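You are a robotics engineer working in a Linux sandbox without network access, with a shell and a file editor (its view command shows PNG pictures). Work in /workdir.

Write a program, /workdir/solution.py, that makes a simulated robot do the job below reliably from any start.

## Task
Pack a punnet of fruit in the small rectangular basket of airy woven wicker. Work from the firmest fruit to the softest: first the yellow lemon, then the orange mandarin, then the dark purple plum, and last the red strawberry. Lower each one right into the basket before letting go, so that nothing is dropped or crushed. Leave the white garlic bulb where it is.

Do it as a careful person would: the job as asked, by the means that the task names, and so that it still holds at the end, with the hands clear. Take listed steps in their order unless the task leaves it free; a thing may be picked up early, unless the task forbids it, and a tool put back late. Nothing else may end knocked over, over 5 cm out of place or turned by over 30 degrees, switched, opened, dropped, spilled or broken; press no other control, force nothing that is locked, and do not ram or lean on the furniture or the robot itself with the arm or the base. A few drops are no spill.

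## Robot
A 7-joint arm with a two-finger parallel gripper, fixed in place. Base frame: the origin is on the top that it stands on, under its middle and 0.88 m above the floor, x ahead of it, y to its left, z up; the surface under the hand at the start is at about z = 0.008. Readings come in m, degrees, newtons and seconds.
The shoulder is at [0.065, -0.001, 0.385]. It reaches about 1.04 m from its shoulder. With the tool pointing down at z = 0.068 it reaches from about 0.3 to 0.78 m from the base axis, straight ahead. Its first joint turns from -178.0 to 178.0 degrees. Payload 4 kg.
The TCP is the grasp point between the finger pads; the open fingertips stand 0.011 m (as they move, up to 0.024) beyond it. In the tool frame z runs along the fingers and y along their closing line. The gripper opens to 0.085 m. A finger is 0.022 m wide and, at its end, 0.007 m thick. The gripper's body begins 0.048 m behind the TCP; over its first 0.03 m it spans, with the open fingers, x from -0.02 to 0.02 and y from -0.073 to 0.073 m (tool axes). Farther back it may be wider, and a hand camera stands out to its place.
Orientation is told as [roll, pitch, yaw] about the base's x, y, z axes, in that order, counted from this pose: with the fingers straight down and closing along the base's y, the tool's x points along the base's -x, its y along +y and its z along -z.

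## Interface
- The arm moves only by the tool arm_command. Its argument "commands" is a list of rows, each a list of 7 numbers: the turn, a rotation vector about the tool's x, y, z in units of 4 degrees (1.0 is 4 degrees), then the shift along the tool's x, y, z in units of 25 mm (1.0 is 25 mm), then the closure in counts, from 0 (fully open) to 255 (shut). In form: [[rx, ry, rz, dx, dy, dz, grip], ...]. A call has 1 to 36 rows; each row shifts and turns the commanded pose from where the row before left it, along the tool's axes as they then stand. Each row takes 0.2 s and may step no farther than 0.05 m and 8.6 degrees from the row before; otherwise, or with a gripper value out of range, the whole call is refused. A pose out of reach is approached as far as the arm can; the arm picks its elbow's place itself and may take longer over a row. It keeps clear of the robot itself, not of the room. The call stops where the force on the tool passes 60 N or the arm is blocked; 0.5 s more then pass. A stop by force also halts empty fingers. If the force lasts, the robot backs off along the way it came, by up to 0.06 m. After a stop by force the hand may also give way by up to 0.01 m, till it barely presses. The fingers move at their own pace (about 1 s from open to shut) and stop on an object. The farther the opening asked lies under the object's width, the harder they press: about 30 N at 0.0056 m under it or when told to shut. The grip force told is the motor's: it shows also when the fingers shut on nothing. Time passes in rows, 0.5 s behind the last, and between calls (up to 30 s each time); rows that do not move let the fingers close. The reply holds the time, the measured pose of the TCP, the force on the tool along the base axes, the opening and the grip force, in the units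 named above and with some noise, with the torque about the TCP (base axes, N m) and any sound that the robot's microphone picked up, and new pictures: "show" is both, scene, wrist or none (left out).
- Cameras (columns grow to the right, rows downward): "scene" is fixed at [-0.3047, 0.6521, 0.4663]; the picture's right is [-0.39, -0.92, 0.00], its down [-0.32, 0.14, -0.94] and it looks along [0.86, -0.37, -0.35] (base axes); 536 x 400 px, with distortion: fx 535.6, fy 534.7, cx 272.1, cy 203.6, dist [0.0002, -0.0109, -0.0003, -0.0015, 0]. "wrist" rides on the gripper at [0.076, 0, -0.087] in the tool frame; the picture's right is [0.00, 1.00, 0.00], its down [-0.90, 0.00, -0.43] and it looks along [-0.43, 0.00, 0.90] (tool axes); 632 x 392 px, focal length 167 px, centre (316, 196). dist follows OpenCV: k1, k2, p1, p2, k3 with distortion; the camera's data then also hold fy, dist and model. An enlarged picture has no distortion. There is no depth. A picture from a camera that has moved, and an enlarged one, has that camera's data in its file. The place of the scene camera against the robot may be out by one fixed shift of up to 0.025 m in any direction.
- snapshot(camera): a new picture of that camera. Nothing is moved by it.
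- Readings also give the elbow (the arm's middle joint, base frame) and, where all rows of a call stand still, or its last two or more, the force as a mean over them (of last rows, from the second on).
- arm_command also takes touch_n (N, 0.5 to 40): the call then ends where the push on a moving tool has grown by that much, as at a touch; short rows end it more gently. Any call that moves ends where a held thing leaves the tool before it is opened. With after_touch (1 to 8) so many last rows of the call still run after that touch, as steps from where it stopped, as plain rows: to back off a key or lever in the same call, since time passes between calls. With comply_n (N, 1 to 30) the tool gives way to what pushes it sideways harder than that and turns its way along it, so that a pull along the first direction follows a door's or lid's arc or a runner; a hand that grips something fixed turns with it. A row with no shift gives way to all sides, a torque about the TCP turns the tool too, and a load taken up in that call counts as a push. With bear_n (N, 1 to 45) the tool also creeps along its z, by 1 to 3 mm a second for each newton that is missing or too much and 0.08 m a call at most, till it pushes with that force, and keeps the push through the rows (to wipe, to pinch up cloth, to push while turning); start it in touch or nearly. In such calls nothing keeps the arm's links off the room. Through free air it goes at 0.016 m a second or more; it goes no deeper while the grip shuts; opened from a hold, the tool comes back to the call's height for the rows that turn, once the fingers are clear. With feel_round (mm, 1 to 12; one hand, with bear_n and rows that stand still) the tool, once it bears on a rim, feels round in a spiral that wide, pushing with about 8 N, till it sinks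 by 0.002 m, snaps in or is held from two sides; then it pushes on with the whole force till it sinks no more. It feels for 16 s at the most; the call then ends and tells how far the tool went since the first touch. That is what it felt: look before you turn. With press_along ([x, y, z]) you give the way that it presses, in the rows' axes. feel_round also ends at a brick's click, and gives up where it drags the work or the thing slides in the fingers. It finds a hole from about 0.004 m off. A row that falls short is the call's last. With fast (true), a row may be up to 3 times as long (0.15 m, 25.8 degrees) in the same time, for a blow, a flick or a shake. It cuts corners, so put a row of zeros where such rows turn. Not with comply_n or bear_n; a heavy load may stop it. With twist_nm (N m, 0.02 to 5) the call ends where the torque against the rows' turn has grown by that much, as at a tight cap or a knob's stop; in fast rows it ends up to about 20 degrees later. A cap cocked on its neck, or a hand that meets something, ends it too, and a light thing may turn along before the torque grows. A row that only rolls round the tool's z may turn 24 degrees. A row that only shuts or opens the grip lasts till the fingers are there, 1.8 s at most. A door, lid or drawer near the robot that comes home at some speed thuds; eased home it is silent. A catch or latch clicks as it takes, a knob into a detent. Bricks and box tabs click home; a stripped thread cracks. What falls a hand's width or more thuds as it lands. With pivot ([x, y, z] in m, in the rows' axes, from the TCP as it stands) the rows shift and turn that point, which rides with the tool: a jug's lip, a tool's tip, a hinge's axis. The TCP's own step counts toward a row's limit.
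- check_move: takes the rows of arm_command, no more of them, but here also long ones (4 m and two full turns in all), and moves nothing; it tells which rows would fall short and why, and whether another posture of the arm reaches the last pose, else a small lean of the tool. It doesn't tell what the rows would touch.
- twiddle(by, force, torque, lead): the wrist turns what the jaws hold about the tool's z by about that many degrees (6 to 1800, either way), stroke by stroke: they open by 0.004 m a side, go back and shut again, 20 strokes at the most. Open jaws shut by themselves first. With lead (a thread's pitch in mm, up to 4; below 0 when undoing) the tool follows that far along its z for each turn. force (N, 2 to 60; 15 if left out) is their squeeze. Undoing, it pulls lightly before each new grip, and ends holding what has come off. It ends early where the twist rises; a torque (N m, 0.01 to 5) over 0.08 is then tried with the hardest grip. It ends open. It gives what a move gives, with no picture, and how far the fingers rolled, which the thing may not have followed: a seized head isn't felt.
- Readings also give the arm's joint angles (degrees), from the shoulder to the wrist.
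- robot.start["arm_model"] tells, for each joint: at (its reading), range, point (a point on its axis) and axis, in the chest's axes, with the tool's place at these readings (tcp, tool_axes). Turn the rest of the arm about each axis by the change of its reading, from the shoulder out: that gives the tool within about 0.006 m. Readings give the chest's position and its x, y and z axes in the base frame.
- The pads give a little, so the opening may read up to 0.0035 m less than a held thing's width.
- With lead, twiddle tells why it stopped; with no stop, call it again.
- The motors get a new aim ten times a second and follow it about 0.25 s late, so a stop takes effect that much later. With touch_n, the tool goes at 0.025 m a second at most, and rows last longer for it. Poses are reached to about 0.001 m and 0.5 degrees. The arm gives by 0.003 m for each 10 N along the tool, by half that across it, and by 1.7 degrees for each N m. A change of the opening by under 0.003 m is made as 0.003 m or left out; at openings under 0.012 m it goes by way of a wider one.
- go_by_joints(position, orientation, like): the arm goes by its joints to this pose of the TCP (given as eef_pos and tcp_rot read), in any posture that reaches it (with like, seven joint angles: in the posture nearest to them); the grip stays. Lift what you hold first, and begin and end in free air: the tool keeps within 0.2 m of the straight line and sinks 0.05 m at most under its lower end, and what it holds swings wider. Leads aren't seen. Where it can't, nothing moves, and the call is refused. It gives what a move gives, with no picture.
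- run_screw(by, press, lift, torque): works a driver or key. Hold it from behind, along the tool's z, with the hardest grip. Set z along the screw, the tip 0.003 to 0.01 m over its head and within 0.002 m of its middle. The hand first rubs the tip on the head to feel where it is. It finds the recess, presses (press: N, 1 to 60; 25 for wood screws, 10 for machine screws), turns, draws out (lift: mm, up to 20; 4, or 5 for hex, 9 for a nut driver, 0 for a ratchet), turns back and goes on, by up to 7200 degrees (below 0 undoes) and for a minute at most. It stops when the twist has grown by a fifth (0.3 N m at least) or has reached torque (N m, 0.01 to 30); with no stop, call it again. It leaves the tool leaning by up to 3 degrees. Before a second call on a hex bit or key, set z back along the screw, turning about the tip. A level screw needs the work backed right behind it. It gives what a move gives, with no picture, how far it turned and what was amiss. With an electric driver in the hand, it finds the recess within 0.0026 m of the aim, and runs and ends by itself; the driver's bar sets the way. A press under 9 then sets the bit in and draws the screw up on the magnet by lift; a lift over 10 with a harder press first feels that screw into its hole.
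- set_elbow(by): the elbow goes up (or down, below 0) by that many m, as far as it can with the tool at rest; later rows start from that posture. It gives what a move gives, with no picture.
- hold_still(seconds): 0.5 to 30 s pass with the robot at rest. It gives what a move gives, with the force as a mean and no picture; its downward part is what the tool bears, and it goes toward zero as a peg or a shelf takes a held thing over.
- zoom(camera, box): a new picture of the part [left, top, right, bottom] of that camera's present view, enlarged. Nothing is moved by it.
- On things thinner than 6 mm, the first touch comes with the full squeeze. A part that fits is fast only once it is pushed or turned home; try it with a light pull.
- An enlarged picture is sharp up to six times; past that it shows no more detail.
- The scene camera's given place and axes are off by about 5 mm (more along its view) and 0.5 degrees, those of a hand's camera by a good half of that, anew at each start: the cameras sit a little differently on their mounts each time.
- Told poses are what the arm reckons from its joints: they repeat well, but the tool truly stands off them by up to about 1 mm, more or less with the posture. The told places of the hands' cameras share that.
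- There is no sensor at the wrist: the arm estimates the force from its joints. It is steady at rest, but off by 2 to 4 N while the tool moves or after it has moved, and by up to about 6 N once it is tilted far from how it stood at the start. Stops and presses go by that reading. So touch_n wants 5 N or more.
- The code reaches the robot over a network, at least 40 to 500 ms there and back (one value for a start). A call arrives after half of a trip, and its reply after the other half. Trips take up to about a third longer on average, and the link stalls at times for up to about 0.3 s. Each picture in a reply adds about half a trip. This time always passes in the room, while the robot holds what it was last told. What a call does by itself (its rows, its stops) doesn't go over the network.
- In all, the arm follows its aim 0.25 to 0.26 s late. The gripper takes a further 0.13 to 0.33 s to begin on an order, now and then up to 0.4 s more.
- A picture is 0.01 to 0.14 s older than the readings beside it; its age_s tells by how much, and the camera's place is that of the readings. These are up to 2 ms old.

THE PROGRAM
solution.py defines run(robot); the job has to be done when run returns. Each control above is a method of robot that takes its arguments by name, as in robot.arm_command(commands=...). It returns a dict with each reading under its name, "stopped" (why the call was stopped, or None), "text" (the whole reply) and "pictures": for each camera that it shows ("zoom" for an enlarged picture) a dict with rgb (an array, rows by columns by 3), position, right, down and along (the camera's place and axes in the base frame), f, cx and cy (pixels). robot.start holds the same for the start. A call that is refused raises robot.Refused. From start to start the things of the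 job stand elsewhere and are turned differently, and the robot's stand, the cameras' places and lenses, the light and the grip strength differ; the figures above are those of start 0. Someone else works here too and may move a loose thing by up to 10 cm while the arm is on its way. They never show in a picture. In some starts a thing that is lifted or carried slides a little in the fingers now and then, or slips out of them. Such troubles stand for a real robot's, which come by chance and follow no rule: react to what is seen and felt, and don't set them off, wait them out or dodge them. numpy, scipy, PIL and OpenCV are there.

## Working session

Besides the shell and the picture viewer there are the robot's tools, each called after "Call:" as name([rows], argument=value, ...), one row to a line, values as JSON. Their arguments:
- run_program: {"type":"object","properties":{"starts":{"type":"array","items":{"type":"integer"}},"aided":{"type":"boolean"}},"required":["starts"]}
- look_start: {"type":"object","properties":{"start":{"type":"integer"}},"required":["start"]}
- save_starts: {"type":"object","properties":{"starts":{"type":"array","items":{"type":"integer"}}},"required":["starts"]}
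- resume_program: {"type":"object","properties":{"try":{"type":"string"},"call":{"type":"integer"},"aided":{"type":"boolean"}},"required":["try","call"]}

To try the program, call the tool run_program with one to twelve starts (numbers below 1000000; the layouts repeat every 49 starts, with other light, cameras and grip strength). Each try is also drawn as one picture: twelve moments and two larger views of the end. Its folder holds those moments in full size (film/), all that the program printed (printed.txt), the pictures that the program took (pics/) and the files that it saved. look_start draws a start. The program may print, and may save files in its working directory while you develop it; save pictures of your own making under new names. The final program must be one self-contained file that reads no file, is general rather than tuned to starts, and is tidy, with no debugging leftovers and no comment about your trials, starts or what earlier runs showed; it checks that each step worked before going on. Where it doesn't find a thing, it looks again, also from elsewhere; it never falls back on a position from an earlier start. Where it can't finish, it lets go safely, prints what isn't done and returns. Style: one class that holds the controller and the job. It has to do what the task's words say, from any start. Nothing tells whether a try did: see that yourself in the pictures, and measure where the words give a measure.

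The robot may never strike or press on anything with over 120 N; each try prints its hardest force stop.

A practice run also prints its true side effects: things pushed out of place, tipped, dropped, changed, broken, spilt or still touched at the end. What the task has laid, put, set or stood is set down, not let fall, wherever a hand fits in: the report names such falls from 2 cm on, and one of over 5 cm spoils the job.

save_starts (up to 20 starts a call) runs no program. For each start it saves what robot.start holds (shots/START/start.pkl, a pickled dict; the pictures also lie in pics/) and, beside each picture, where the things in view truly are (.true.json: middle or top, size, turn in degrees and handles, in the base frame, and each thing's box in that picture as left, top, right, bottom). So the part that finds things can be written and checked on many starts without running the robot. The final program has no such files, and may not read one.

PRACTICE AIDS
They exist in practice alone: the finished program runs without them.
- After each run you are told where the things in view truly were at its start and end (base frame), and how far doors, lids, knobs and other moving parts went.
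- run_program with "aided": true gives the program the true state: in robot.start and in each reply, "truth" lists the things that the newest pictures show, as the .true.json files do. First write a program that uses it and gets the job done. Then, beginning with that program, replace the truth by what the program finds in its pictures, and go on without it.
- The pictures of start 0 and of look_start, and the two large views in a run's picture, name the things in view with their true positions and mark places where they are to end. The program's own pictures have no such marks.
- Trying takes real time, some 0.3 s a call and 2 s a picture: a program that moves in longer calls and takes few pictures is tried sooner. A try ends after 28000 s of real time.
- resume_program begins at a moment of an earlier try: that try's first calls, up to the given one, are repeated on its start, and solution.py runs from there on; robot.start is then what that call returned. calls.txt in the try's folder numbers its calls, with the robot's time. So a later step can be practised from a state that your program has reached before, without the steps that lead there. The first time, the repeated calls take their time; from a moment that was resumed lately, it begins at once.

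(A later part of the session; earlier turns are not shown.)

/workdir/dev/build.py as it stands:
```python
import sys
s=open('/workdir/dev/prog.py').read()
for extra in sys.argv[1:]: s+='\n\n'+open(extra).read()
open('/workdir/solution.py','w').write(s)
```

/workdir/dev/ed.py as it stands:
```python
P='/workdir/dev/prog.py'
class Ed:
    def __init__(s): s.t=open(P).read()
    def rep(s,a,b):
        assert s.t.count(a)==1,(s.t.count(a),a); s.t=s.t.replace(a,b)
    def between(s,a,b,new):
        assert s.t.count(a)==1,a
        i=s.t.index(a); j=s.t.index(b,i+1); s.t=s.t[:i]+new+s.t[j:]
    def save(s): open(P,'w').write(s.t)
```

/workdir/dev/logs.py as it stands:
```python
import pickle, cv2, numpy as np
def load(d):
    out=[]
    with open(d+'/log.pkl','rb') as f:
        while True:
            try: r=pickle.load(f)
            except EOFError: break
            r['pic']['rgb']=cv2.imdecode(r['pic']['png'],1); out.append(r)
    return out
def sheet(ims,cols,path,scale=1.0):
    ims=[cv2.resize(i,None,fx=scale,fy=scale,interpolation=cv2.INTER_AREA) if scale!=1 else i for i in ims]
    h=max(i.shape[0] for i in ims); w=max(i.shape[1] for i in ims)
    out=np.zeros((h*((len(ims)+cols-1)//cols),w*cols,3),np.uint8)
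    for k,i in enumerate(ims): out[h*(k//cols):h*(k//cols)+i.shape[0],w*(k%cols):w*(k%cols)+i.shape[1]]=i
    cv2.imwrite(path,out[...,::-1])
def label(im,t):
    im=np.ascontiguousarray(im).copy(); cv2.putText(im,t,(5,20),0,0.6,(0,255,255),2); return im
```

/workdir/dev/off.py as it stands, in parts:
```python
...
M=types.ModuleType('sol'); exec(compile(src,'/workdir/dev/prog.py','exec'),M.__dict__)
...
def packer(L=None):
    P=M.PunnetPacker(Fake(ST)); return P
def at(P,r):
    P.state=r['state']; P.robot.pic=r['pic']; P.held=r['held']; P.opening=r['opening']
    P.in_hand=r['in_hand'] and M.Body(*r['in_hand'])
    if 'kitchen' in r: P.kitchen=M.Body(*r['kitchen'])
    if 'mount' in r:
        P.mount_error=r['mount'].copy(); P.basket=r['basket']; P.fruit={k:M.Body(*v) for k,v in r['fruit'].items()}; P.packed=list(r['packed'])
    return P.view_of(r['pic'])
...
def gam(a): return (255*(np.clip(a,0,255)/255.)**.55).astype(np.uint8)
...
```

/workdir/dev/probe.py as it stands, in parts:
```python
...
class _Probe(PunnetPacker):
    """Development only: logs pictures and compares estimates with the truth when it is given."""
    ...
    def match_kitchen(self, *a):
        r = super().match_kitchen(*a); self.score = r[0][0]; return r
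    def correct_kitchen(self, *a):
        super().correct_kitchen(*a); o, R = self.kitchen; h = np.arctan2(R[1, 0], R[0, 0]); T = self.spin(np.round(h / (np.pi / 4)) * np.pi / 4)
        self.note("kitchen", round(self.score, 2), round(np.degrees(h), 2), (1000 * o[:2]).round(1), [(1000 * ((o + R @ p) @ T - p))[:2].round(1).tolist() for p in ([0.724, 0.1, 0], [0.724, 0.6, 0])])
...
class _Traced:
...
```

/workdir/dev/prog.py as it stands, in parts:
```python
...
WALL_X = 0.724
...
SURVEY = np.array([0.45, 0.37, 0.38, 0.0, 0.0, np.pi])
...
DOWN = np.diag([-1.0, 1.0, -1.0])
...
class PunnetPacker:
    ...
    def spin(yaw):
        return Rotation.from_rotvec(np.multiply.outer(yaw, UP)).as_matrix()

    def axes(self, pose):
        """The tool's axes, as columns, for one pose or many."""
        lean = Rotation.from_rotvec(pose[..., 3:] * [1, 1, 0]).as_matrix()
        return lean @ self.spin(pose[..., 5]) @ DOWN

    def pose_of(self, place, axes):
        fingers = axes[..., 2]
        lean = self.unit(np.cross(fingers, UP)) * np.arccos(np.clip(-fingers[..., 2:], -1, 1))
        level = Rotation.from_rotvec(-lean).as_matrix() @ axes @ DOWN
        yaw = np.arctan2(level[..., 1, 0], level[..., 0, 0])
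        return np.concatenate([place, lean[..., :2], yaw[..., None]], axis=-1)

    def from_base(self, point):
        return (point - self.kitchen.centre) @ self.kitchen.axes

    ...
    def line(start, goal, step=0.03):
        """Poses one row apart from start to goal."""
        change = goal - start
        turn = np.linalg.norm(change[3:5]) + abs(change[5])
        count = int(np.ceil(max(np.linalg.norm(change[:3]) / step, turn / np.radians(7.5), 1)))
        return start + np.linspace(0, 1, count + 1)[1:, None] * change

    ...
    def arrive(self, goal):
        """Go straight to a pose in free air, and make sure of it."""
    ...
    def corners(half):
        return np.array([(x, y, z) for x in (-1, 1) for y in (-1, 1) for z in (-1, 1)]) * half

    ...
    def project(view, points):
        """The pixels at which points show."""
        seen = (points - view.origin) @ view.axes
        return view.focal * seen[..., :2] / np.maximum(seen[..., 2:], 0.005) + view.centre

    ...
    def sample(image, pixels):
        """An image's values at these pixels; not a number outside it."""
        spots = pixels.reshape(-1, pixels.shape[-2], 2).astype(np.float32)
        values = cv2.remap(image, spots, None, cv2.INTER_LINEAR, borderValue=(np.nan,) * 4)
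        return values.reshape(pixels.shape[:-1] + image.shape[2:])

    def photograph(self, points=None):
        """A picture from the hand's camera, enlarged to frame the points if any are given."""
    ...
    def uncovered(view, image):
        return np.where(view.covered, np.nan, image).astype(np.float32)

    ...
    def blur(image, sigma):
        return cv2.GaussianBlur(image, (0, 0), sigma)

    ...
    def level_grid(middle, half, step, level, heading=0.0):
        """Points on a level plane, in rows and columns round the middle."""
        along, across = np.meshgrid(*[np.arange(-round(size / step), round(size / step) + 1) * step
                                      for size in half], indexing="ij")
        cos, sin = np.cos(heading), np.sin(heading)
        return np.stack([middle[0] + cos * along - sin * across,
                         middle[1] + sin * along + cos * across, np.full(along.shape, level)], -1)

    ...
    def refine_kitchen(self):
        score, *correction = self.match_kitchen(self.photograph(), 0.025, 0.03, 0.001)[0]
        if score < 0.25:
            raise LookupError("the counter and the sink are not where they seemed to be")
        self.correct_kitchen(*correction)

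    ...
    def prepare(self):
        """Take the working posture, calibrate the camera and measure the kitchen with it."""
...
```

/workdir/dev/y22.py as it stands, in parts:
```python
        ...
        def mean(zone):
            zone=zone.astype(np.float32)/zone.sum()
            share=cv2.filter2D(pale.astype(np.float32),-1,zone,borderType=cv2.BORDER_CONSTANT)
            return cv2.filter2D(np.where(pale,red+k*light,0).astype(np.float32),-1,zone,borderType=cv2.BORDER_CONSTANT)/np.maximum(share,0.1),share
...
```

```bash
cd /workdir; for d in runs/037_*; do echo $d room: $(grep "## room" $d/trace.txt | awk '{print $4}' | sort -n | head -1) $(grep "## squeeze" $d/trace.txt | awk '{printf "%s %sN  ", substr($3,1,4), $6}'); grep "## kitchen" $d/trace.txt; done; sed -n 1,22p runs/037_start124/trace.txt | cut -c1-190
```

```text
runs/037_start124 room: 3.1 lemo 12.3N mand 9.8N plum 12.3N stra 9.6N
   ## kitchen 0.6 -44.78 [ 3.5 -3.5] [[4.6, 2.7], [2.7, 2.7]]
   ## kitchen 0.43 -44.78 [-0.   7.1] [[-5.4, 7.7], [-7.3, 7.7]]
   ## kitchen 0.6 -44.96 [-2.1  3.5] [[-4.1, 1.5], [-4.5, 1.5]]
runs/037_start152 room: 5.8 lemo 10.7N mand 11.2N plum 7.4N stra 11.4N
   ## kitchen 0.26 0.86 [5.  0.1] [[3.4, 10.9], [-4.1, 10.9]]
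   ## kitchen 0.33 -0.0 [-0.   0.1] [[-0.0, 0.1], [-0.0, 0.1]]
   ## kitchen 0.43 -0.34 [-15.   -0.8] [[-14.4, -5.2], [-11.4, -5.2]]
runs/037_start164 room: 4.5 lemo 9.3N mand 6.6N plum 6.6N stra 6.9N
   ## kitchen 0.25 0.86 [15.1 -4.8] [[13.5, 6.1], [6.0, 6.0]]
   ## kitchen 0.35 -0.86 [-9.8  5.6] [[-8.4, -5.3], [-0.8, -5.3]]
   ## kitchen 0.48 -0.52 [-4.8  2.6] [[-3.9, -4.0], [0.6, -4.0]]
runs/037_start173 room: 5.7 lemo 10.5N mand 8.1N plum 10.4N stra 8.4N
   ## kitchen 0.49 -45.65 [0.1 7.1] [[-3.9, -3.1], [1.8, -3.1]]
   ## kitchen 0.45 -45.65 [0.1 7.1] [[-3.9, -3.1], [1.8, -3.1]]
   ## kitchen 0.62 -44.96 [-0.6  0.7] [[-1.0, 0.6], [-1.4, 0.6]]
runs/037_start26 room: 2.2 lemo 14.8N mand 12.0N plum 15.1N stra 9.4N
   ## kitchen 0.63 -44.78 [-3.5 -3.5] [[-0.4, -2.3], [-2.2, -2.3]]
   ## kitchen 0.52 -45.65 [-3.4 10.6] [[-8.8, -3.1], [-3.1, -3.1]]
   ## kitchen 0.61 -45.3 [-2.   4.9] [[-4.4, -1.7], [-1.7, -1.7]]
runs/037_start348 room: 4.9 lemo 13.6N mand 14.2N plum 6.7N stra 10.4N
   ## kitchen 0.43 1.72 [10.3 -9.7] [[7.0, 12.0], [-8.1, 11.8]]
   ## kitchen 0.39 -0.86 [-14.5   5.7] [[-13.1, -5.2], [-5.5, -5.3]]
   ## kitchen 0.43 -0.69 [-10.5   2.6] [[-9.4, -6.1], [-3.3, -6.1]]
1 snapshot {'camera': 'wrist'}
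   ## kitchen 0.6 -44.78 [ 3.5 -3.5] [[4.6, 2.7], [2.7, 2.7]]
2 7.5 arm_ (14, 0.0) {} [0.4977, 0.1117, 0.3196] [-0.1, 0.0, 104.8] j7 -84.1 F [0.5, -0.3, 0.1] w 0.0852 0.1 []
3 snapshot {'camera': 'wrist'}
   ## kitchen 0.43 -44.78 [-0.   7.1] [[-5.4, 7.7], [-7.3, 7.7]]
4 16.6 go_b  {'position': [0.5800094719272317, -0.0473182044745352, 0.38], 'orientation': [0.0, 0.0, 135.2153110047847], 'like': [32.215311004784716, 53.000000000000014, 86.0, 67.0, -53.0000
5 17.5 arm_ (1, 0) {} [0.5796, -0.0474, 0.3803] [0.0, -0.2, 135.1] j7 -4.0 F [-0.9, 0.5, -0.6] w 0.0852 0.1 ['mean force: [-0.87, 0.63, -0.72]']
6 19.3 arm_ (5, 0.0) {} [0.5807, -0.048, 0.2392] [0.0, 0.4, 135.2] j7 3.6 F [-1.4, 1.2, 0.2] w 0.0852 0.1 []
7 zoom {'camera': 'wrist', 'box': [213, 201, 417, 300]}
   ## cal True [ 2.5  1.  -0.5]
8 21.9 arm_ (5, 0.0) {} [0.5802, -0.0473, 0.3812] [-0.2, 0.0, 135.2] j7 -4.2 F [-0.2, 0.4, -1.0] w 0.0852 0.0 []
9 snapshot {'camera': 'wrist'}
   ## kitchen 0.6 -44.96 [-2.1  3.5] [[-4.1, 1.5], [-4.5, 1.5]]
10 28.5 arm_ (16, 0.0) {} [0.5779, -0.0527, 0.3798] [0.2, -0.3, 135.2] j7 -3.3 F [-0.6, 1.0, -1.5] w 0.0852 0.0 []
11 zoom {'camera': 'wrist', 'box': [69, 0, 588, 242]}
   ## survey set() [0.66202225 0.11863971 1.5709965 ] {'mug': Post(centre=array([0.611, 0.408]), radius=0.039, top=0.11), 'handle': Post(centre=array([0.63302876, 0.35869753]), radius=0.019,
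12 35.5 arm_ (18, 39.0) {} [0.5774, -0.0127, 0.1352] [-0.3, 0.1, 59.7] j7 -67.4 F [0.6, -0.1, 0.9] w 0.0724 0.1 []
13 snapshot {'camera': 'wrist'}
14 zoom {'camera': 'wrist', 'box': [235, 114, 414, 274]}
   ## look lemon 0.3 None None
15 38.5 arm_ (1, 39.0) {} [0.5792, -0.0144, 0.1363] [0.3, 0.0, 54.1] j7 -73.3 F [-0.1, 0.0, -0.2] w 0.0724 0.2 []
16 39.7 arm_ (2, 39.0) {} [0.5789, -0.0157, 0.0958] [-0.2, 0.0, 54.1] j7 -71.7 F [-0.2, -0.7, -1.1] w 0.0724 0.1 []
```

View /workdir/runs/037_start173/film.png

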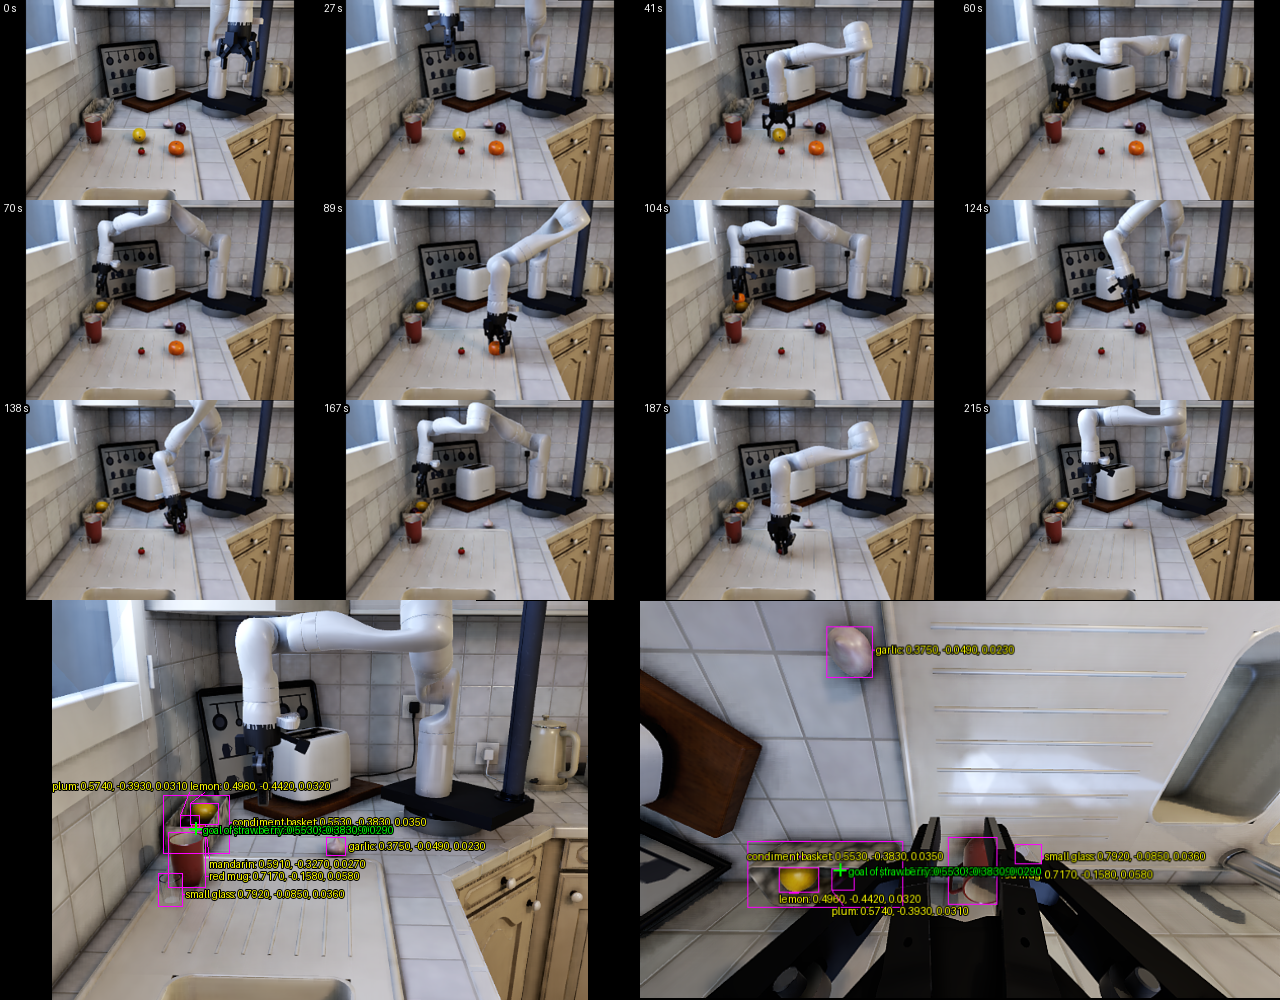

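```bash
cd /workdir/dev; cat > z5.py <<'EOF'
from off import *
from scipy.signal import find_peaks
step=0.001; acc=0; cnt=0; E=[]; tiles=[]
for d in sorted(glob.glob('/workdir/runs/02[4-8]_*')+glob.glob('/workdir/runs/032_*')):
    L=load(d); P=packer(); r=[q for q in L if q['tag']=='survey'][0]; v=at(P,r)
    g=P.level_grid([0.35,0.5],[0.45,0.5],step,0.006)
    im=P.sample(P.uncovered(v,np.log(P.blur(v.rgb.mean(2),0.7)+12)),P.project(v,g))
    G=np.tanh(np.array(np.gradient(P.blur(im,3),step))/6); acc=acc+np.nan_to_num(G); cnt=cnt+np.isfinite(G)
m=acc/np.maximum(cnt,5)
def prof(k,lo,hi):
    o=(-0.1,0.0); sl=slice(int((lo-o[1-k])/step),int((hi-o[1-k])/step))
    p=m[0][:,sl].mean(1) if k==0 else m[1][sl].mean(0)
    i=find_peaks(np.abs(p),height=0.35,distance=5)[0]
    print('xy'[k],'edges over',lo,hi,[(round(float(o[k]+step*j),3),round(float(p[j]),2)) for j in i])
prof(0,0.35,0.66); prof(0,0.77,0.91); prof(1,0.31,0.52); prof(1,0.23,0.64)
for n in (152,348):
    L=load(f'/workdir/runs/037_start{n}'); P=packer(); r=[q for q in L if q['tag']=='refine_kitchen'][0]; r['kitchen']=(np.zeros(3),np.eye(3)); v=at(P,r); print(n,r['mount']*1000)
    g=P.level_grid([0.4,0.5],[0.4,0.5],0.0016,0.006); a=np.nan_to_num(P.sample(v.rgb,P.project(v,g))).astype(np.uint8).copy()
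    for axis,place,f,l,s in M.KITCHEN_EDGES:
        p=[(f,place),(l,place)] if axis==0 else [(place,f),(place,l)]
        cv2.line(a,*[tuple(int(round(c/0.0016)) for c in q) for q in p],(255,0,0) if s>0 else (0,0,255))
    tiles.append(a)
cv2.imwrite('/workdir/pics/refine.png',np.hstack(tiles)[...,::-1])
EOF
time python3 z5.py
```

```text
x edges over 0.35 0.66 [(-0.087, 0.46), (-0.035, -0.49), (-0.02, 0.39), (0.034, -0.41), (0.049, 0.79), (0.081, -0.62), (0.093, 0.44), (0.178, -0.41), (0.193, 0.58), (0.206, -0.54), (0.31, 0.38), (0.363, -0.39), (0.503, 0.5), (0.519, 0.44), (0.535, -0.76), (0.546, 0.91), (0.577, -0.91), (0.59, 0.67), (0.622, -0.67), (0.659, 0.78), (0.674, -0.88), (0.685, 1.0), (0.701, -0.77), (0.72, -1.0)]
x edges over 0.77 0.91 [(0.079, -0.45), (0.091, 0.37), (0.178, -0.45), (0.191, 0.72), (0.209, 0.47), (0.27, -0.99), (0.306, -0.88), (0.344, 0.58), (0.485, -0.38), (0.523, -0.97), (0.543, 1.0), (0.558, -0.37), (0.576, 0.41), (0.589, -0.68), (0.62, -0.38), (0.661, 0.36), (0.672, -0.72), (0.685, 0.66), (0.701, -0.38), (0.718, -0.52)]
y edges over 0.31 0.52 [(0.005, 0.43), (0.024, 0.76), (0.119, -0.62), (0.129, 0.57), (0.226, -0.57), (0.235, 0.65), (0.262, -0.94), (0.276, 1.0), (0.287, -0.66), (0.731, -0.92), (0.814, -0.97), (0.835, 0.93), (0.92, 0.77), (0.937, 0.96), (0.991, -0.71)]
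y edges over 0.23 0.64 [(0.013, -0.4), (0.023, 0.78), (0.119, -0.58), (0.129, 0.5), (0.226, -0.41), (0.234, 0.59), (0.261, -0.93), (0.276, 1.0), (0.287, -0.76), (0.296, 0.38), (0.732, -0.51), (0.808, -0.59), (0.835, 0.46), (0.942, 0.59)]
152 [-2.2 -3.   6.6]
348 [-3.   3.  -0.2]
real	0m18.559s
user	0m16.413s
sys	0m1.380s
```

View /workdir/pics/refine.png

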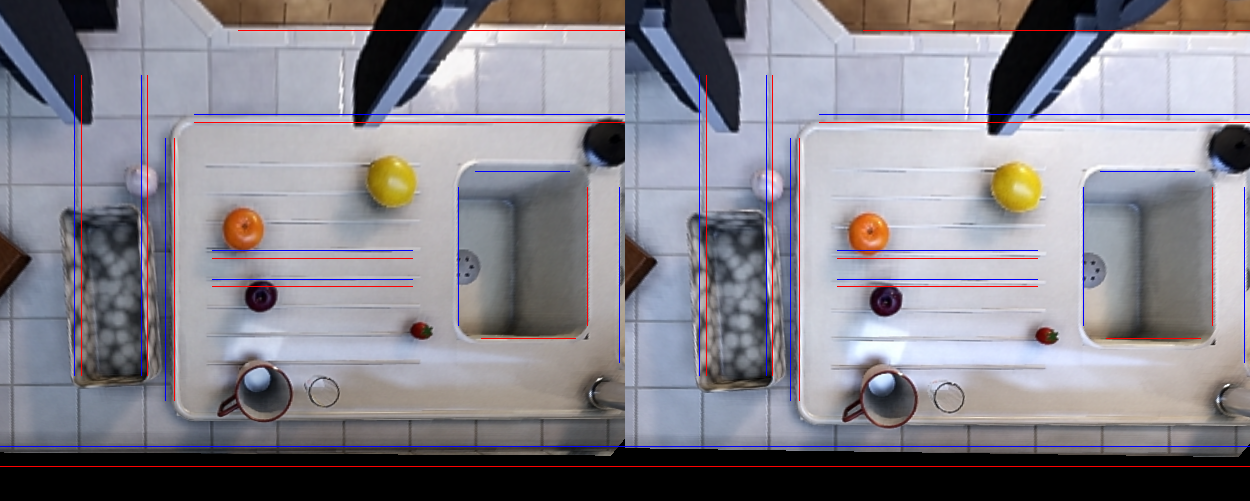

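```bash
cd /workdir; cat > dev/e17.py <<'EOF'
import sys; sys.path.insert(0,'/workdir/dev')
from ed import Ed
e=Ed()
e.rep('''STAGE = np.array([0.27, 0.43, 0.32])
''','''STAGE = np.array([0.27, 0.43, 0.32])
WALL_VIEW = np.array([0.55, 0.29, 0.19, 0.0, 0.0, np.pi])
''')
e.between('    def refine_kitchen(self):','    # ------------------------------------------------------------------ finding the fruit','''    def refine_kitchen(self):
        """Measure the frame closely, by the edges near the wall, where the hand has least room."""
        self.arrive(WALL_VIEW)
        view = self.photograph(self.corners([0.14, 0.33, 0.0]) + [WALL_X - 0.13, WALL_VIEW[1], 0.0])
        score, *correction = self.match_kitchen(view, 0.025, 0.03, 0.001)[0]
        if score > 0.1:
            self.correct_kitchen(*correction)

''')
e.rep('''        self.arrive(SURVEY)
        self.refine_kitchen()
''','''        self.refine_kitchen()
''')
e.rep('''        return self.pose_of(self.from_base(self.state["eef_pos"]), self.kitchen.axes.T @ turn @ DOWN)
''','''        axes = self.kitchen.axes.T @ turn @ DOWN
        return self.pose_of(self.from_base(self.state["eef_pos"]), axes)
''')
e.rep('''        """For each heading within turn of the present frame's, the shift within half that best puts
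        the furniture's edges on those in a picture: rows of score, heading and shift, best first."""
''','''        """Turns and shifts of the frame, within these bounds, that put the furniture's edges on
        those in a picture: rows of score, turn and shift, the best first."""
''')
e.rep("Find how the robot stands in the kitchen, turning the hand till one heading stands out.","Find how the robot stands in the kitchen, looking round till one heading stands out.")
e.save()
EOF
python3 dev/e17.py; cat > dev/prep.py <<'EOF'
def run(robot):
    _Probe(_Traced(robot)).prepare()
EOF
python3 dev/build.py dev/probe.py dev/prep.py
```

```text
(no output)
```

Call:
run_program(starts=[152,348,164,26,124,22,25,21,29,7,10,14], aided=true)

```text
start 152: the program ran to its end; ended at 26 s after 9 calls; force stops 0; side effects: none; picture: runs/038_start152/film.png
truly, at the start (base frame, m): lemon middle [0.314, 0.611, 0.036], turned -127.0 degrees; condiment basket middle [0.484, 0.196, 0.035], turned 3.0 degrees; mandarin middle [0.381, 0.388, 0.031], turned -167.0 degrees; plum middle [0.481, 0.415, 0.035], turned 126.0 degrees; strawberry middle [0.535, 0.664, 0.021], turned 61.0 degrees; toaster middle [0.379, -0.163, 0.125], turned -40.0 degrees; garlic middle [0.3, 0.23, 0.023], turned -90.0 degrees; toaster board middle [0.365, -0.18, 0.015], turned -130.0 degrees
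truly, at the end (base frame, m): lemon middle [0.314, 0.611, 0.036], turned -127.0 degrees; condiment basket middle [0.484, 0.196, 0.035], turned 3.0 degrees; mandarin middle [0.381, 0.388, 0.031], turned -167.0 degrees; plum middle [0.481, 0.415, 0.035], turned 126.0 degrees; strawberry middle [0.535, 0.664, 0.021], turned 61.0 degrees; red mug middle [0.619, 0.395, 0.058], turned -60.0 degrees; small glass middle [0.62, 0.5, 0.036], turned -90.0 degrees; garlic middle [0.3, 0.23, 0.023], turned -90.0 degrees

start 348: the program ran to its end; ended at 23 s after 9 calls; force stops 0; side effects: none; picture: runs/038_start348/film.png
truly, at the start (base frame, m): lemon middle [0.314, 0.611, 0.036], turned -127.0 degrees; condiment basket middle [0.484, 0.196, 0.035], turned 3.0 degrees; mandarin middle [0.381, 0.388, 0.031], turned -167.0 degrees; plum middle [0.481, 0.415, 0.035], turned 126.0 degrees; strawberry middle [0.535, 0.664, 0.021], turned 61.0 degrees; garlic middle [0.3, 0.23, 0.023], turned -90.0 degrees; toaster lever middle [0.359, -0.187, 0.157], slid to -0.0 (shut 0.0, open 0.076); toaster middle [0.379, -0.163, 0.125], turned -40.0 degrees; toaster board middle [0.365, -0.18, 0.015], turned -130.0 degrees
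truly, at the end (base frame, m): lemon middle [0.314, 0.611, 0.036], turned -127.0 degrees; condiment basket middle [0.484, 0.196, 0.035], turned 3.0 degrees; mandarin middle [0.381, 0.388, 0.031], turned -167.0 degrees; plum middle [0.481, 0.415, 0.035], turned 126.0 degrees; strawberry middle [0.535, 0.664, 0.021], turned 61.0 degrees; red mug middle [0.619, 0.395, 0.058], turned -60.0 degrees; small glass middle [0.62, 0.5, 0.036], turned -90.0 degrees; garlic middle [0.3, 0.23, 0.023], turned -90.0 degrees
truly, parts that move: toaster lever slides from 0 (shut) to 76 (open) mm: -0 at the start, -0 to -0 on the way, -0 at the end

start 164: the program ran to its end; ended at 21 s after 9 calls; force stops 0; side effects: none; picture: runs/038_start164/film.png
truly, at the start (base frame, m): lemon middle [0.424, 0.382, 0.036], turned 146.0 degrees; condiment basket middle [0.479, 0.202, 0.035], turned 4.0 degrees; mandarin middle [0.315, 0.587, 0.031], turned -152.0 degrees; plum middle [0.311, 0.367, 0.035], turned 62.0 degrees; strawberry middle [0.554, 0.581, 0.021], turned -46.0 degrees; red mug middle [0.619, 0.395, 0.058], turned -60.0 degrees; garlic middle [0.3, 0.23, 0.023], turned -90.0 degrees; small glass middle [0.62, 0.5, 0.036], turned -90.0 degrees; toaster middle [0.379, -0.163, 0.125], turned -40.0 degrees
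truly, at the end (base frame, m): lemon middle [0.424, 0.382, 0.036], turned 146.0 degrees; condiment basket middle [0.479, 0.202, 0.035], turned 4.0 degrees; mandarin middle [0.315, 0.587, 0.031], turned -152.0 degrees; plum middle [0.311, 0.367, 0.035], turned 62.0 degrees; strawberry middle [0.554, 0.581, 0.021], turned -46.0 degrees; red mug middle [0.619, 0.395, 0.058], turned -60.0 degrees; small glass middle [0.62, 0.5, 0.036], turned -90.0 degrees; garlic middle [0.3, 0.23, 0.023], turned -90.0 degrees

start 26: the program ran to its end; ended at 22 s after 9 calls; force stops 0; side effects: none; picture: runs/038_start26/film.png
truly, at the start (base frame, m): lemon middle [0.578, -0.018, 0.036], turned 56.0 degrees; condiment basket middle [0.553, -0.383, 0.035], turned -135.0 degrees; mandarin middle [0.541, 0.168, 0.031], turned -169.0 degrees; plum middle [0.4, 0.056, 0.035], turned -90.0 degrees; strawberry middle [0.646, 0.083, 0.021], turned 89.0 degrees; garlic middle [0.375, -0.049, 0.023], turned -135.0 degrees; red mug middle [0.717, -0.158, 0.058], turned -105.0 degrees
truly, at the end (base frame, m): lemon middle [0.578, -0.018, 0.036], turned 56.0 degrees; condiment basket middle [0.553, -0.383, 0.035], turned -135.0 degrees; mandarin middle [0.541, 0.168, 0.031], turned -169.0 degrees; plum middle [0.4, 0.056, 0.035], turned -90.0 degrees; strawberry middle [0.646, 0.083, 0.021], turned 89.0 degrees; red mug middle [0.717, -0.158, 0.058], turned -105.0 degrees; small glass middle [0.792, -0.085, 0.036], turned -135.0 degrees; garlic middle [0.375, -0.049, 0.023], turned -135.0 degrees

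start 124: the program ran to its end; ended at 23 s after 9 calls; force stops 0; side effects: none; picture: runs/038_start124/film.png
truly, at the start (base frame, m): lemon middle [0.578, -0.018, 0.036], turned 56.0 degrees; condiment basket middle [0.553, -0.383, 0.035], turned -135.0 degrees; mandarin middle [0.541, 0.168, 0.031], turned -169.0 degrees; plum middle [0.4, 0.056, 0.035], turned -90.0 degrees; strawberry middle [0.646, 0.083, 0.021], turned 89.0 degrees; red mug middle [0.717, -0.158, 0.058], turned -105.0 degrees; garlic middle [0.375, -0.049, 0.023], turned -135.0 degrees
truly, at the end (base frame, m): lemon middle [0.578, -0.018, 0.036], turned 56.0 degrees; condiment basket middle [0.553, -0.383, 0.035], turned -135.0 degrees; mandarin middle [0.541, 0.168, 0.031], turned -169.0 degrees; plum middle [0.4, 0.056, 0.035], turned -90.0 degrees; strawberry middle [0.646, 0.083, 0.021], turned 89.0 degrees; red mug middle [0.717, -0.158, 0.058], turned -105.0 degrees; small glass middle [0.792, -0.085, 0.036], turned -135.0 degrees; garlic middle [0.375, -0.049, 0.023], turned -135.0 degrees

start 22: the program ran to its end; ended at 22 s after 9 calls; force stops 0; side effects: none; picture: runs/038_start22/film.png
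truly, at the start (base frame, m): lemon middle [0.485, 0.322, 0.036], turned 158.0 degrees; condiment basket middle [0.662, 0.12, 0.035], turned -90.0 degrees; mandarin middle [0.396, 0.515, 0.031], turned 136.0 degrees; plum middle [0.359, 0.346, 0.035], turned -35.0 degrees; strawberry middle [0.425, 0.428, 0.021], turned 98.0 degrees; garlic middle [0.3, 0.23, 0.023], turned -90.0 degrees
truly, at the end (base frame, m): lemon middle [0.485, 0.322, 0.036], turned 158.0 degrees; condiment basket middle [0.662, 0.12, 0.035], turned -90.0 degrees; mandarin middle [0.396, 0.515, 0.031], turned 136.0 degrees; plum middle [0.359, 0.346, 0.035], turned -35.0 degrees; strawberry middle [0.425, 0.428, 0.021], turned 98.0 degrees; red mug middle [0.619, 0.395, 0.058], turned -60.0 degrees; small glass middle [0.62, 0.5, 0.036], turned -90.0 degrees; garlic middle [0.3, 0.23, 0.023], turned -90.0 degrees

start 25: the program ran to its end; ended at 21 s after 9 calls; force stops 0; side effects: none; picture: runs/038_start25/film.png
truly, at the start (base frame, m): lemon middle [0.355, 0.46, 0.036], turned -131.0 degrees; condiment basket middle [0.662, 0.12, 0.035], turned -90.0 degrees; mandarin middle [0.517, 0.529, 0.031], turned 84.0 degrees; plum middle [0.31, 0.645, 0.035], turned -165.0 degrees; strawberry middle [0.242, 0.498, 0.021], turned 66.0 degrees; garlic middle [0.3, 0.23, 0.023], turned -90.0 degrees; red mug middle [0.619, 0.395, 0.058], turned -60.0 degrees
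truly, at the end (base frame, m): lemon middle [0.355, 0.46, 0.036], turned -131.0 degrees; condiment basket middle [0.662, 0.12, 0.035], turned -90.0 degrees; mandarin middle [0.517, 0.529, 0.031], turned 84.0 degrees; plum middle [0.31, 0.645, 0.035], turned -165.0 degrees; strawberry middle [0.242, 0.498, 0.021], turned 66.0 degrees; red mug middle [0.619, 0.395, 0.058], turned -60.0 degrees; small glass middle [0.62, 0.5, 0.036], turned -90.0 degrees; garlic middle [0.3, 0.23, 0.023], turned -90.0 degrees

start 21: the program ran to its end; ended at 19 s after 9 calls; force stops 0; side effects: none; picture: runs/038_start21/film.png
truly, at the start (base frame, m): lemon middle [0.494, 0.337, 0.036], turned 41.0 degrees; condiment basket middle [0.579, 0.19, 0.035], turned 4.0 degrees; mandarin middle [0.332, 0.64, 0.031], turned -70.0 degrees; plum middle [0.418, 0.577, 0.035], turned -85.0 degrees; strawberry middle [0.246, 0.378, 0.021], turned 57.0 degrees; garlic middle [0.3, 0.23, 0.023], turned -90.0 degrees
truly, at the end (base frame, m): lemon middle [0.494, 0.337, 0.036], turned 41.0 degrees; condiment basket middle [0.579, 0.19, 0.035], turned 4.0 degrees; mandarin middle [0.332, 0.64, 0.031], turned -70.0 degrees; plum middle [0.418, 0.577, 0.035], turned -85.0 degrees; strawberry middle [0.246, 0.378, 0.021], turned 57.0 degrees; red mug middle [0.619, 0.395, 0.058], turned -60.0 degrees; small glass middle [0.62, 0.5, 0.036], turned -90.0 degrees; garlic middle [0.3, 0.23, 0.023], turned -90.0 degrees

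start 29: the program ran to its end; ended at 20 s after 9 calls; force stops 0; side effects: none; picture: runs/038_start29/film.png
truly, at the start (base frame, m): lemon middle [0.422, 0.342, 0.036], turned -50.0 degrees; condiment basket middle [0.505, 0.193, 0.035], turned -14.0 degrees; mandarin middle [0.248, 0.573, 0.031], turned 144.0 degrees; plum middle [0.26, 0.447, 0.035], turned 25.0 degrees; strawberry middle [0.286, 0.659, 0.021], turned -106.0 degrees; garlic middle [0.3, 0.23, 0.023], turned -90.0 degrees; red mug middle [0.619, 0.395, 0.058], turned -60.0 degrees; small glass middle [0.62, 0.5, 0.036], turned -90.0 degrees
truly, at the end (base frame, m): lemon middle [0.422, 0.342, 0.036], turned -50.0 degrees; condiment basket middle [0.505, 0.193, 0.035], turned -14.0 degrees; mandarin middle [0.248, 0.573, 0.031], turned 144.0 degrees; plum middle [0.26, 0.447, 0.035], turned 25.0 degrees; strawberry middle [0.286, 0.659, 0.021], turned -106.0 degrees; red mug middle [0.619, 0.395, 0.058], turned -60.0 degrees; small glass middle [0.62, 0.5, 0.036], turned -90.0 degrees; garlic middle [0.3, 0.23, 0.023], turned -90.0 degrees

start 7: the program ran to its end; ended at 21 s after 10 calls; force stops 0; side effects: none; picture: runs/038_start7/film.png
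truly, at the start (base frame, m): lemon middle [0.249, 0.421, 0.036], turned 26.0 degrees; condiment basket middle [0.596, 0.178, 0.035], turned 159.0 degrees; mandarin middle [0.486, 0.668, 0.031], turned 77.0 degrees; plum middle [0.379, 0.345, 0.035], turned 72.0 degrees; strawberry middle [0.499, 0.493, 0.021], turned 78.0 degrees; red mug middle [0.619, 0.395, 0.058], turned -60.0 degrees; garlic middle [0.3, 0.23, 0.023], turned -90.0 degrees; small glass middle [0.62, 0.5, 0.036], turned -90.0 degrees
truly, at the end (base frame, m): lemon middle [0.249, 0.421, 0.036], turned 26.0 degrees; condiment basket middle [0.596, 0.178, 0.035], turned 159.0 degrees; mandarin middle [0.486, 0.668, 0.031], turned 77.0 degrees; plum middle [0.379, 0.345, 0.035], turned 72.0 degrees; strawberry middle [0.499, 0.493, 0.021], turned 78.0 degrees; red mug middle [0.619, 0.395, 0.058], turned -60.0 degrees; small glass middle [0.62, 0.5, 0.036], turned -90.0 degrees; garlic middle [0.3, 0.23, 0.023], turned -90.0 degrees

start 10: the program ran to its end; ended at 26 s after 9 calls; force stops 0; side effects: none; picture: runs/038_start10/film.png
truly, at the start (base frame, m): lemon middle [0.375, 0.325, 0.036], turned 29.0 degrees; condiment basket middle [0.593, 0.175, 0.035], turned -27.0 degrees; mandarin middle [0.289, 0.547, 0.031], turned -167.0 degrees; plum middle [0.274, 0.411, 0.035], turned 145.0 degrees; strawberry middle [0.39, 0.486, 0.021], turned -28.0 degrees; garlic middle [0.3, 0.23, 0.023], turned -90.0 degrees; toaster middle [0.379, -0.163, 0.125], turned -40.0 degrees; toaster board middle [0.365, -0.18, 0.015], turned -130.0 degrees
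truly, at the end (base frame, m): lemon middle [0.375, 0.325, 0.036], turned 29.0 degrees; condiment basket middle [0.593, 0.175, 0.035], turned -27.0 degrees; mandarin middle [0.289, 0.547, 0.031], turned -167.0 degrees; plum middle [0.274, 0.411, 0.035], turned 145.0 degrees; strawberry middle [0.39, 0.486, 0.021], turned -28.0 degrees; red mug middle [0.619, 0.395, 0.058], turned -60.0 degrees; small glass middle [0.62, 0.5, 0.036], turned -90.0 degrees; garlic middle [0.3, 0.23, 0.023], turned -90.0 degrees

start 14: the program ran to its end; ended at 20 s after 9 calls; force stops 0; side effects: none; picture: runs/038_start14/film.png
truly, at the start (base frame, m): lemon middle [0.468, 0.399, 0.036], turned 53.0 degrees; condiment basket middle [0.558, 0.179, 0.035], turned 9.0 degrees; mandarin middle [0.435, 0.567, 0.031], turned 129.0 degrees; plum middle [0.266, 0.533, 0.035], turned -41.0 degrees; strawberry middle [0.373, 0.677, 0.021], turned -4.0 degrees; red mug middle [0.619, 0.395, 0.058], turned -60.0 degrees; garlic middle [0.3, 0.23, 0.023], turned -90.0 degrees; small glass middle [0.62, 0.5, 0.036], turned -90.0 degrees
truly, at the end (base frame, m): lemon middle [0.468, 0.399, 0.036], turned 53.0 degrees; condiment basket middle [0.558, 0.179, 0.035], turned 9.0 degrees; mandarin middle [0.435, 0.567, 0.031], turned 129.0 degrees; plum middle [0.266, 0.533, 0.035], turned -41.0 degrees; strawberry middle [0.373, 0.677, 0.021], turned -4.0 degrees; red mug middle [0.619, 0.395, 0.058], turned -60.0 degrees; small glass middle [0.62, 0.5, 0.036], turned -90.0 degrees; garlic middle [0.3, 0.23, 0.023], turned -90.0 degrees
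```

```bash
cd /workdir/dev; cat > z6.py <<'EOF'
from off import *
from scipy.signal import find_peaks
step=0.001; acc=0; cnt=0; tiles=[]
for d in sorted(glob.glob('/workdir/runs/038_*')):
    n=int(d.split('start')[1]); th=-np.pi/4 if n%49==26 else 0
    L=load(d); P=packer(); r=[q for q in L if q['tag']=='refine_kitchen'][0]; r['kitchen']=(np.zeros(3),P.spin(th)); v=at(P,r)
    g=P.level_grid([0.55,0.35],[0.25,0.45],step,0.006); px=P.project(v,g)
    im=P.sample(P.uncovered(v,np.log(P.blur(v.rgb.mean(2),0.7)+12)),px)
    G=np.tanh(np.array(np.gradient(P.blur(im,3),step))/6); acc=acc+np.nan_to_num(G); cnt=cnt+np.isfinite(G)
    if n in (152,22): tiles.append(cv2.resize(gam(np.nan_to_num(P.sample(v.rgb,px))),None,fx=.7,fy=.7))
m=acc/np.maximum(cnt,5)
def prof(k,lo,hi):
    o=(0.3,-0.1); sl=slice(int((lo-o[1-k])/step),int((hi-o[1-k])/step))
    p=m[0][:,sl].mean(1) if k==0 else m[1][sl].mean(0)
    i=find_peaks(np.abs(p),height=0.35,distance=4)[0]
    print('xy'[k],'edges over',lo,hi,[(round(float(o[k]+step*j),3),round(float(p[j]),2)) for j in i])
prof(0,0.31,0.37); prof(0,0.35,0.66); prof(0,0.56,0.70); prof(0,-0.04,0.08); prof(0,0.05,0.26); prof(1,0.46,0.64)
gr=[cv2.cvtColor(cv2.resize((128+127*m[k]).astype(np.uint8),None,fx=.7,fy=.7),cv2.COLOR_GRAY2RGB) for k in (0,1)]
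cv2.imwrite('/workdir/pics/refine.png',np.vstack([np.hstack(tiles),np.hstack(gr)])[...,::-1])
EOF
time python3 z6.py; grep -h "## kitchen" ../runs/038_*/trace.txt | awk 'NR%3==2{a=$3} NR%3==0{print a, $0}'
```

```text
x edges over 0.31 0.37 [(0.548, 0.43), (0.577, -0.59), (0.592, 0.7), (0.658, -0.98), (0.667, 0.4), (0.675, -1.0), (0.685, 1.0), (0.699, -0.91), (0.721, -1.0), (0.732, 0.6)]
x edges over 0.35 0.66 [(0.495, -0.5), (0.503, 0.42), (0.54, -0.75), (0.563, -0.53), (0.572, -0.53), (0.585, -0.66), (0.609, -0.44), (0.646, 0.65), (0.674, -0.94), (0.686, 0.91), (0.7, -0.69), (0.718, -0.84), (0.732, 0.77)]
x edges over 0.56 0.7 [(0.45, -0.38), (0.495, -0.52), (0.539, -0.53), (0.548, 0.49), (0.584, -0.57), (0.593, 0.37), (0.622, 0.37), (0.633, -0.43), (0.646, 0.44), (0.657, -0.53), (0.672, -0.59), (0.686, 0.52), (0.714, -0.36)]
x edges over -0.04 0.08 [(0.365, -0.38), (0.392, -0.38), (0.465, 0.35), (0.494, 0.4), (0.51, -0.57), (0.519, 0.99), (0.611, -0.6), (0.622, 0.83), (0.647, 0.46), (0.663, -0.36), (0.696, -0.63), (0.714, -0.6)]
x edges over 0.05 0.26 [(0.509, -0.46), (0.518, 0.57), (0.626, 0.62), (0.7, -0.5), (0.714, -0.66)]
y edges over 0.46 0.64 [(0.001, 0.39), (0.016, -0.63), (0.024, 0.89), (0.122, -0.42), (0.228, -0.46), (0.265, -0.96), (0.274, 1.0), (0.287, -0.65), (0.295, 0.71), (0.369, -0.51), (0.537, 0.37), (0.736, -0.4)]
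0.42    ## kitchen 0.25 0.86 [12.4 -6.7] [[10.8, 4.2], [3.3, 4.1]]
0.43    ## kitchen 0.34 -45.3 [2.1 4.9] [[-1.5, 1.2], [1.1, 1.2]]
0.32    ## kitchen 0.28 -0.52 [-14.    6.2] [[-13.1, -0.4], [-8.6, -0.4]]
0.33    ## kitchen 0.27 0.17 [-17.  -2.] [[-17.3, 0.2], [-18.8, 0.2]]
0.35    ## kitchen 0.26 -0.69 [-0.8  6.5] [[0.4, -2.2], [6.4, -2.3]]
0.35    ## kitchen 0.22 -0.17 [-14.   3.] [[-13.7, 0.9], [-12.2, 0.9]]
0.4    ## kitchen 0.32 -0.69 [2.1 4. ] [[3.2, -4.7], [9.2, -4.8]]
0.36    ## kitchen 0.32 -0.52 [0.1 5. ] [[1.0, -1.6], [5.5, -1.6]]
0.52    ## kitchen 0.33 -45.47 [2.9 2.8] [[0.9, -2.0], [5.1, -2.0]]
0.33    ## kitchen 0.23 -0.17 [2.1 4.1] [[2.4, 1.9], [3.9, 1.9]]
0.38    ## kitchen 0.26 -0.52 [ 1.5 -0.5] [[2.3, -7.0], [6.9, -7.0]]
0.4    ## kitchen 0.24 0.51 [11.3 -4.7] [[10.4, 1.8], [5.9, 1.7]]
real	0m1.348s
user	0m1.375s
sys	0m0.146s
```

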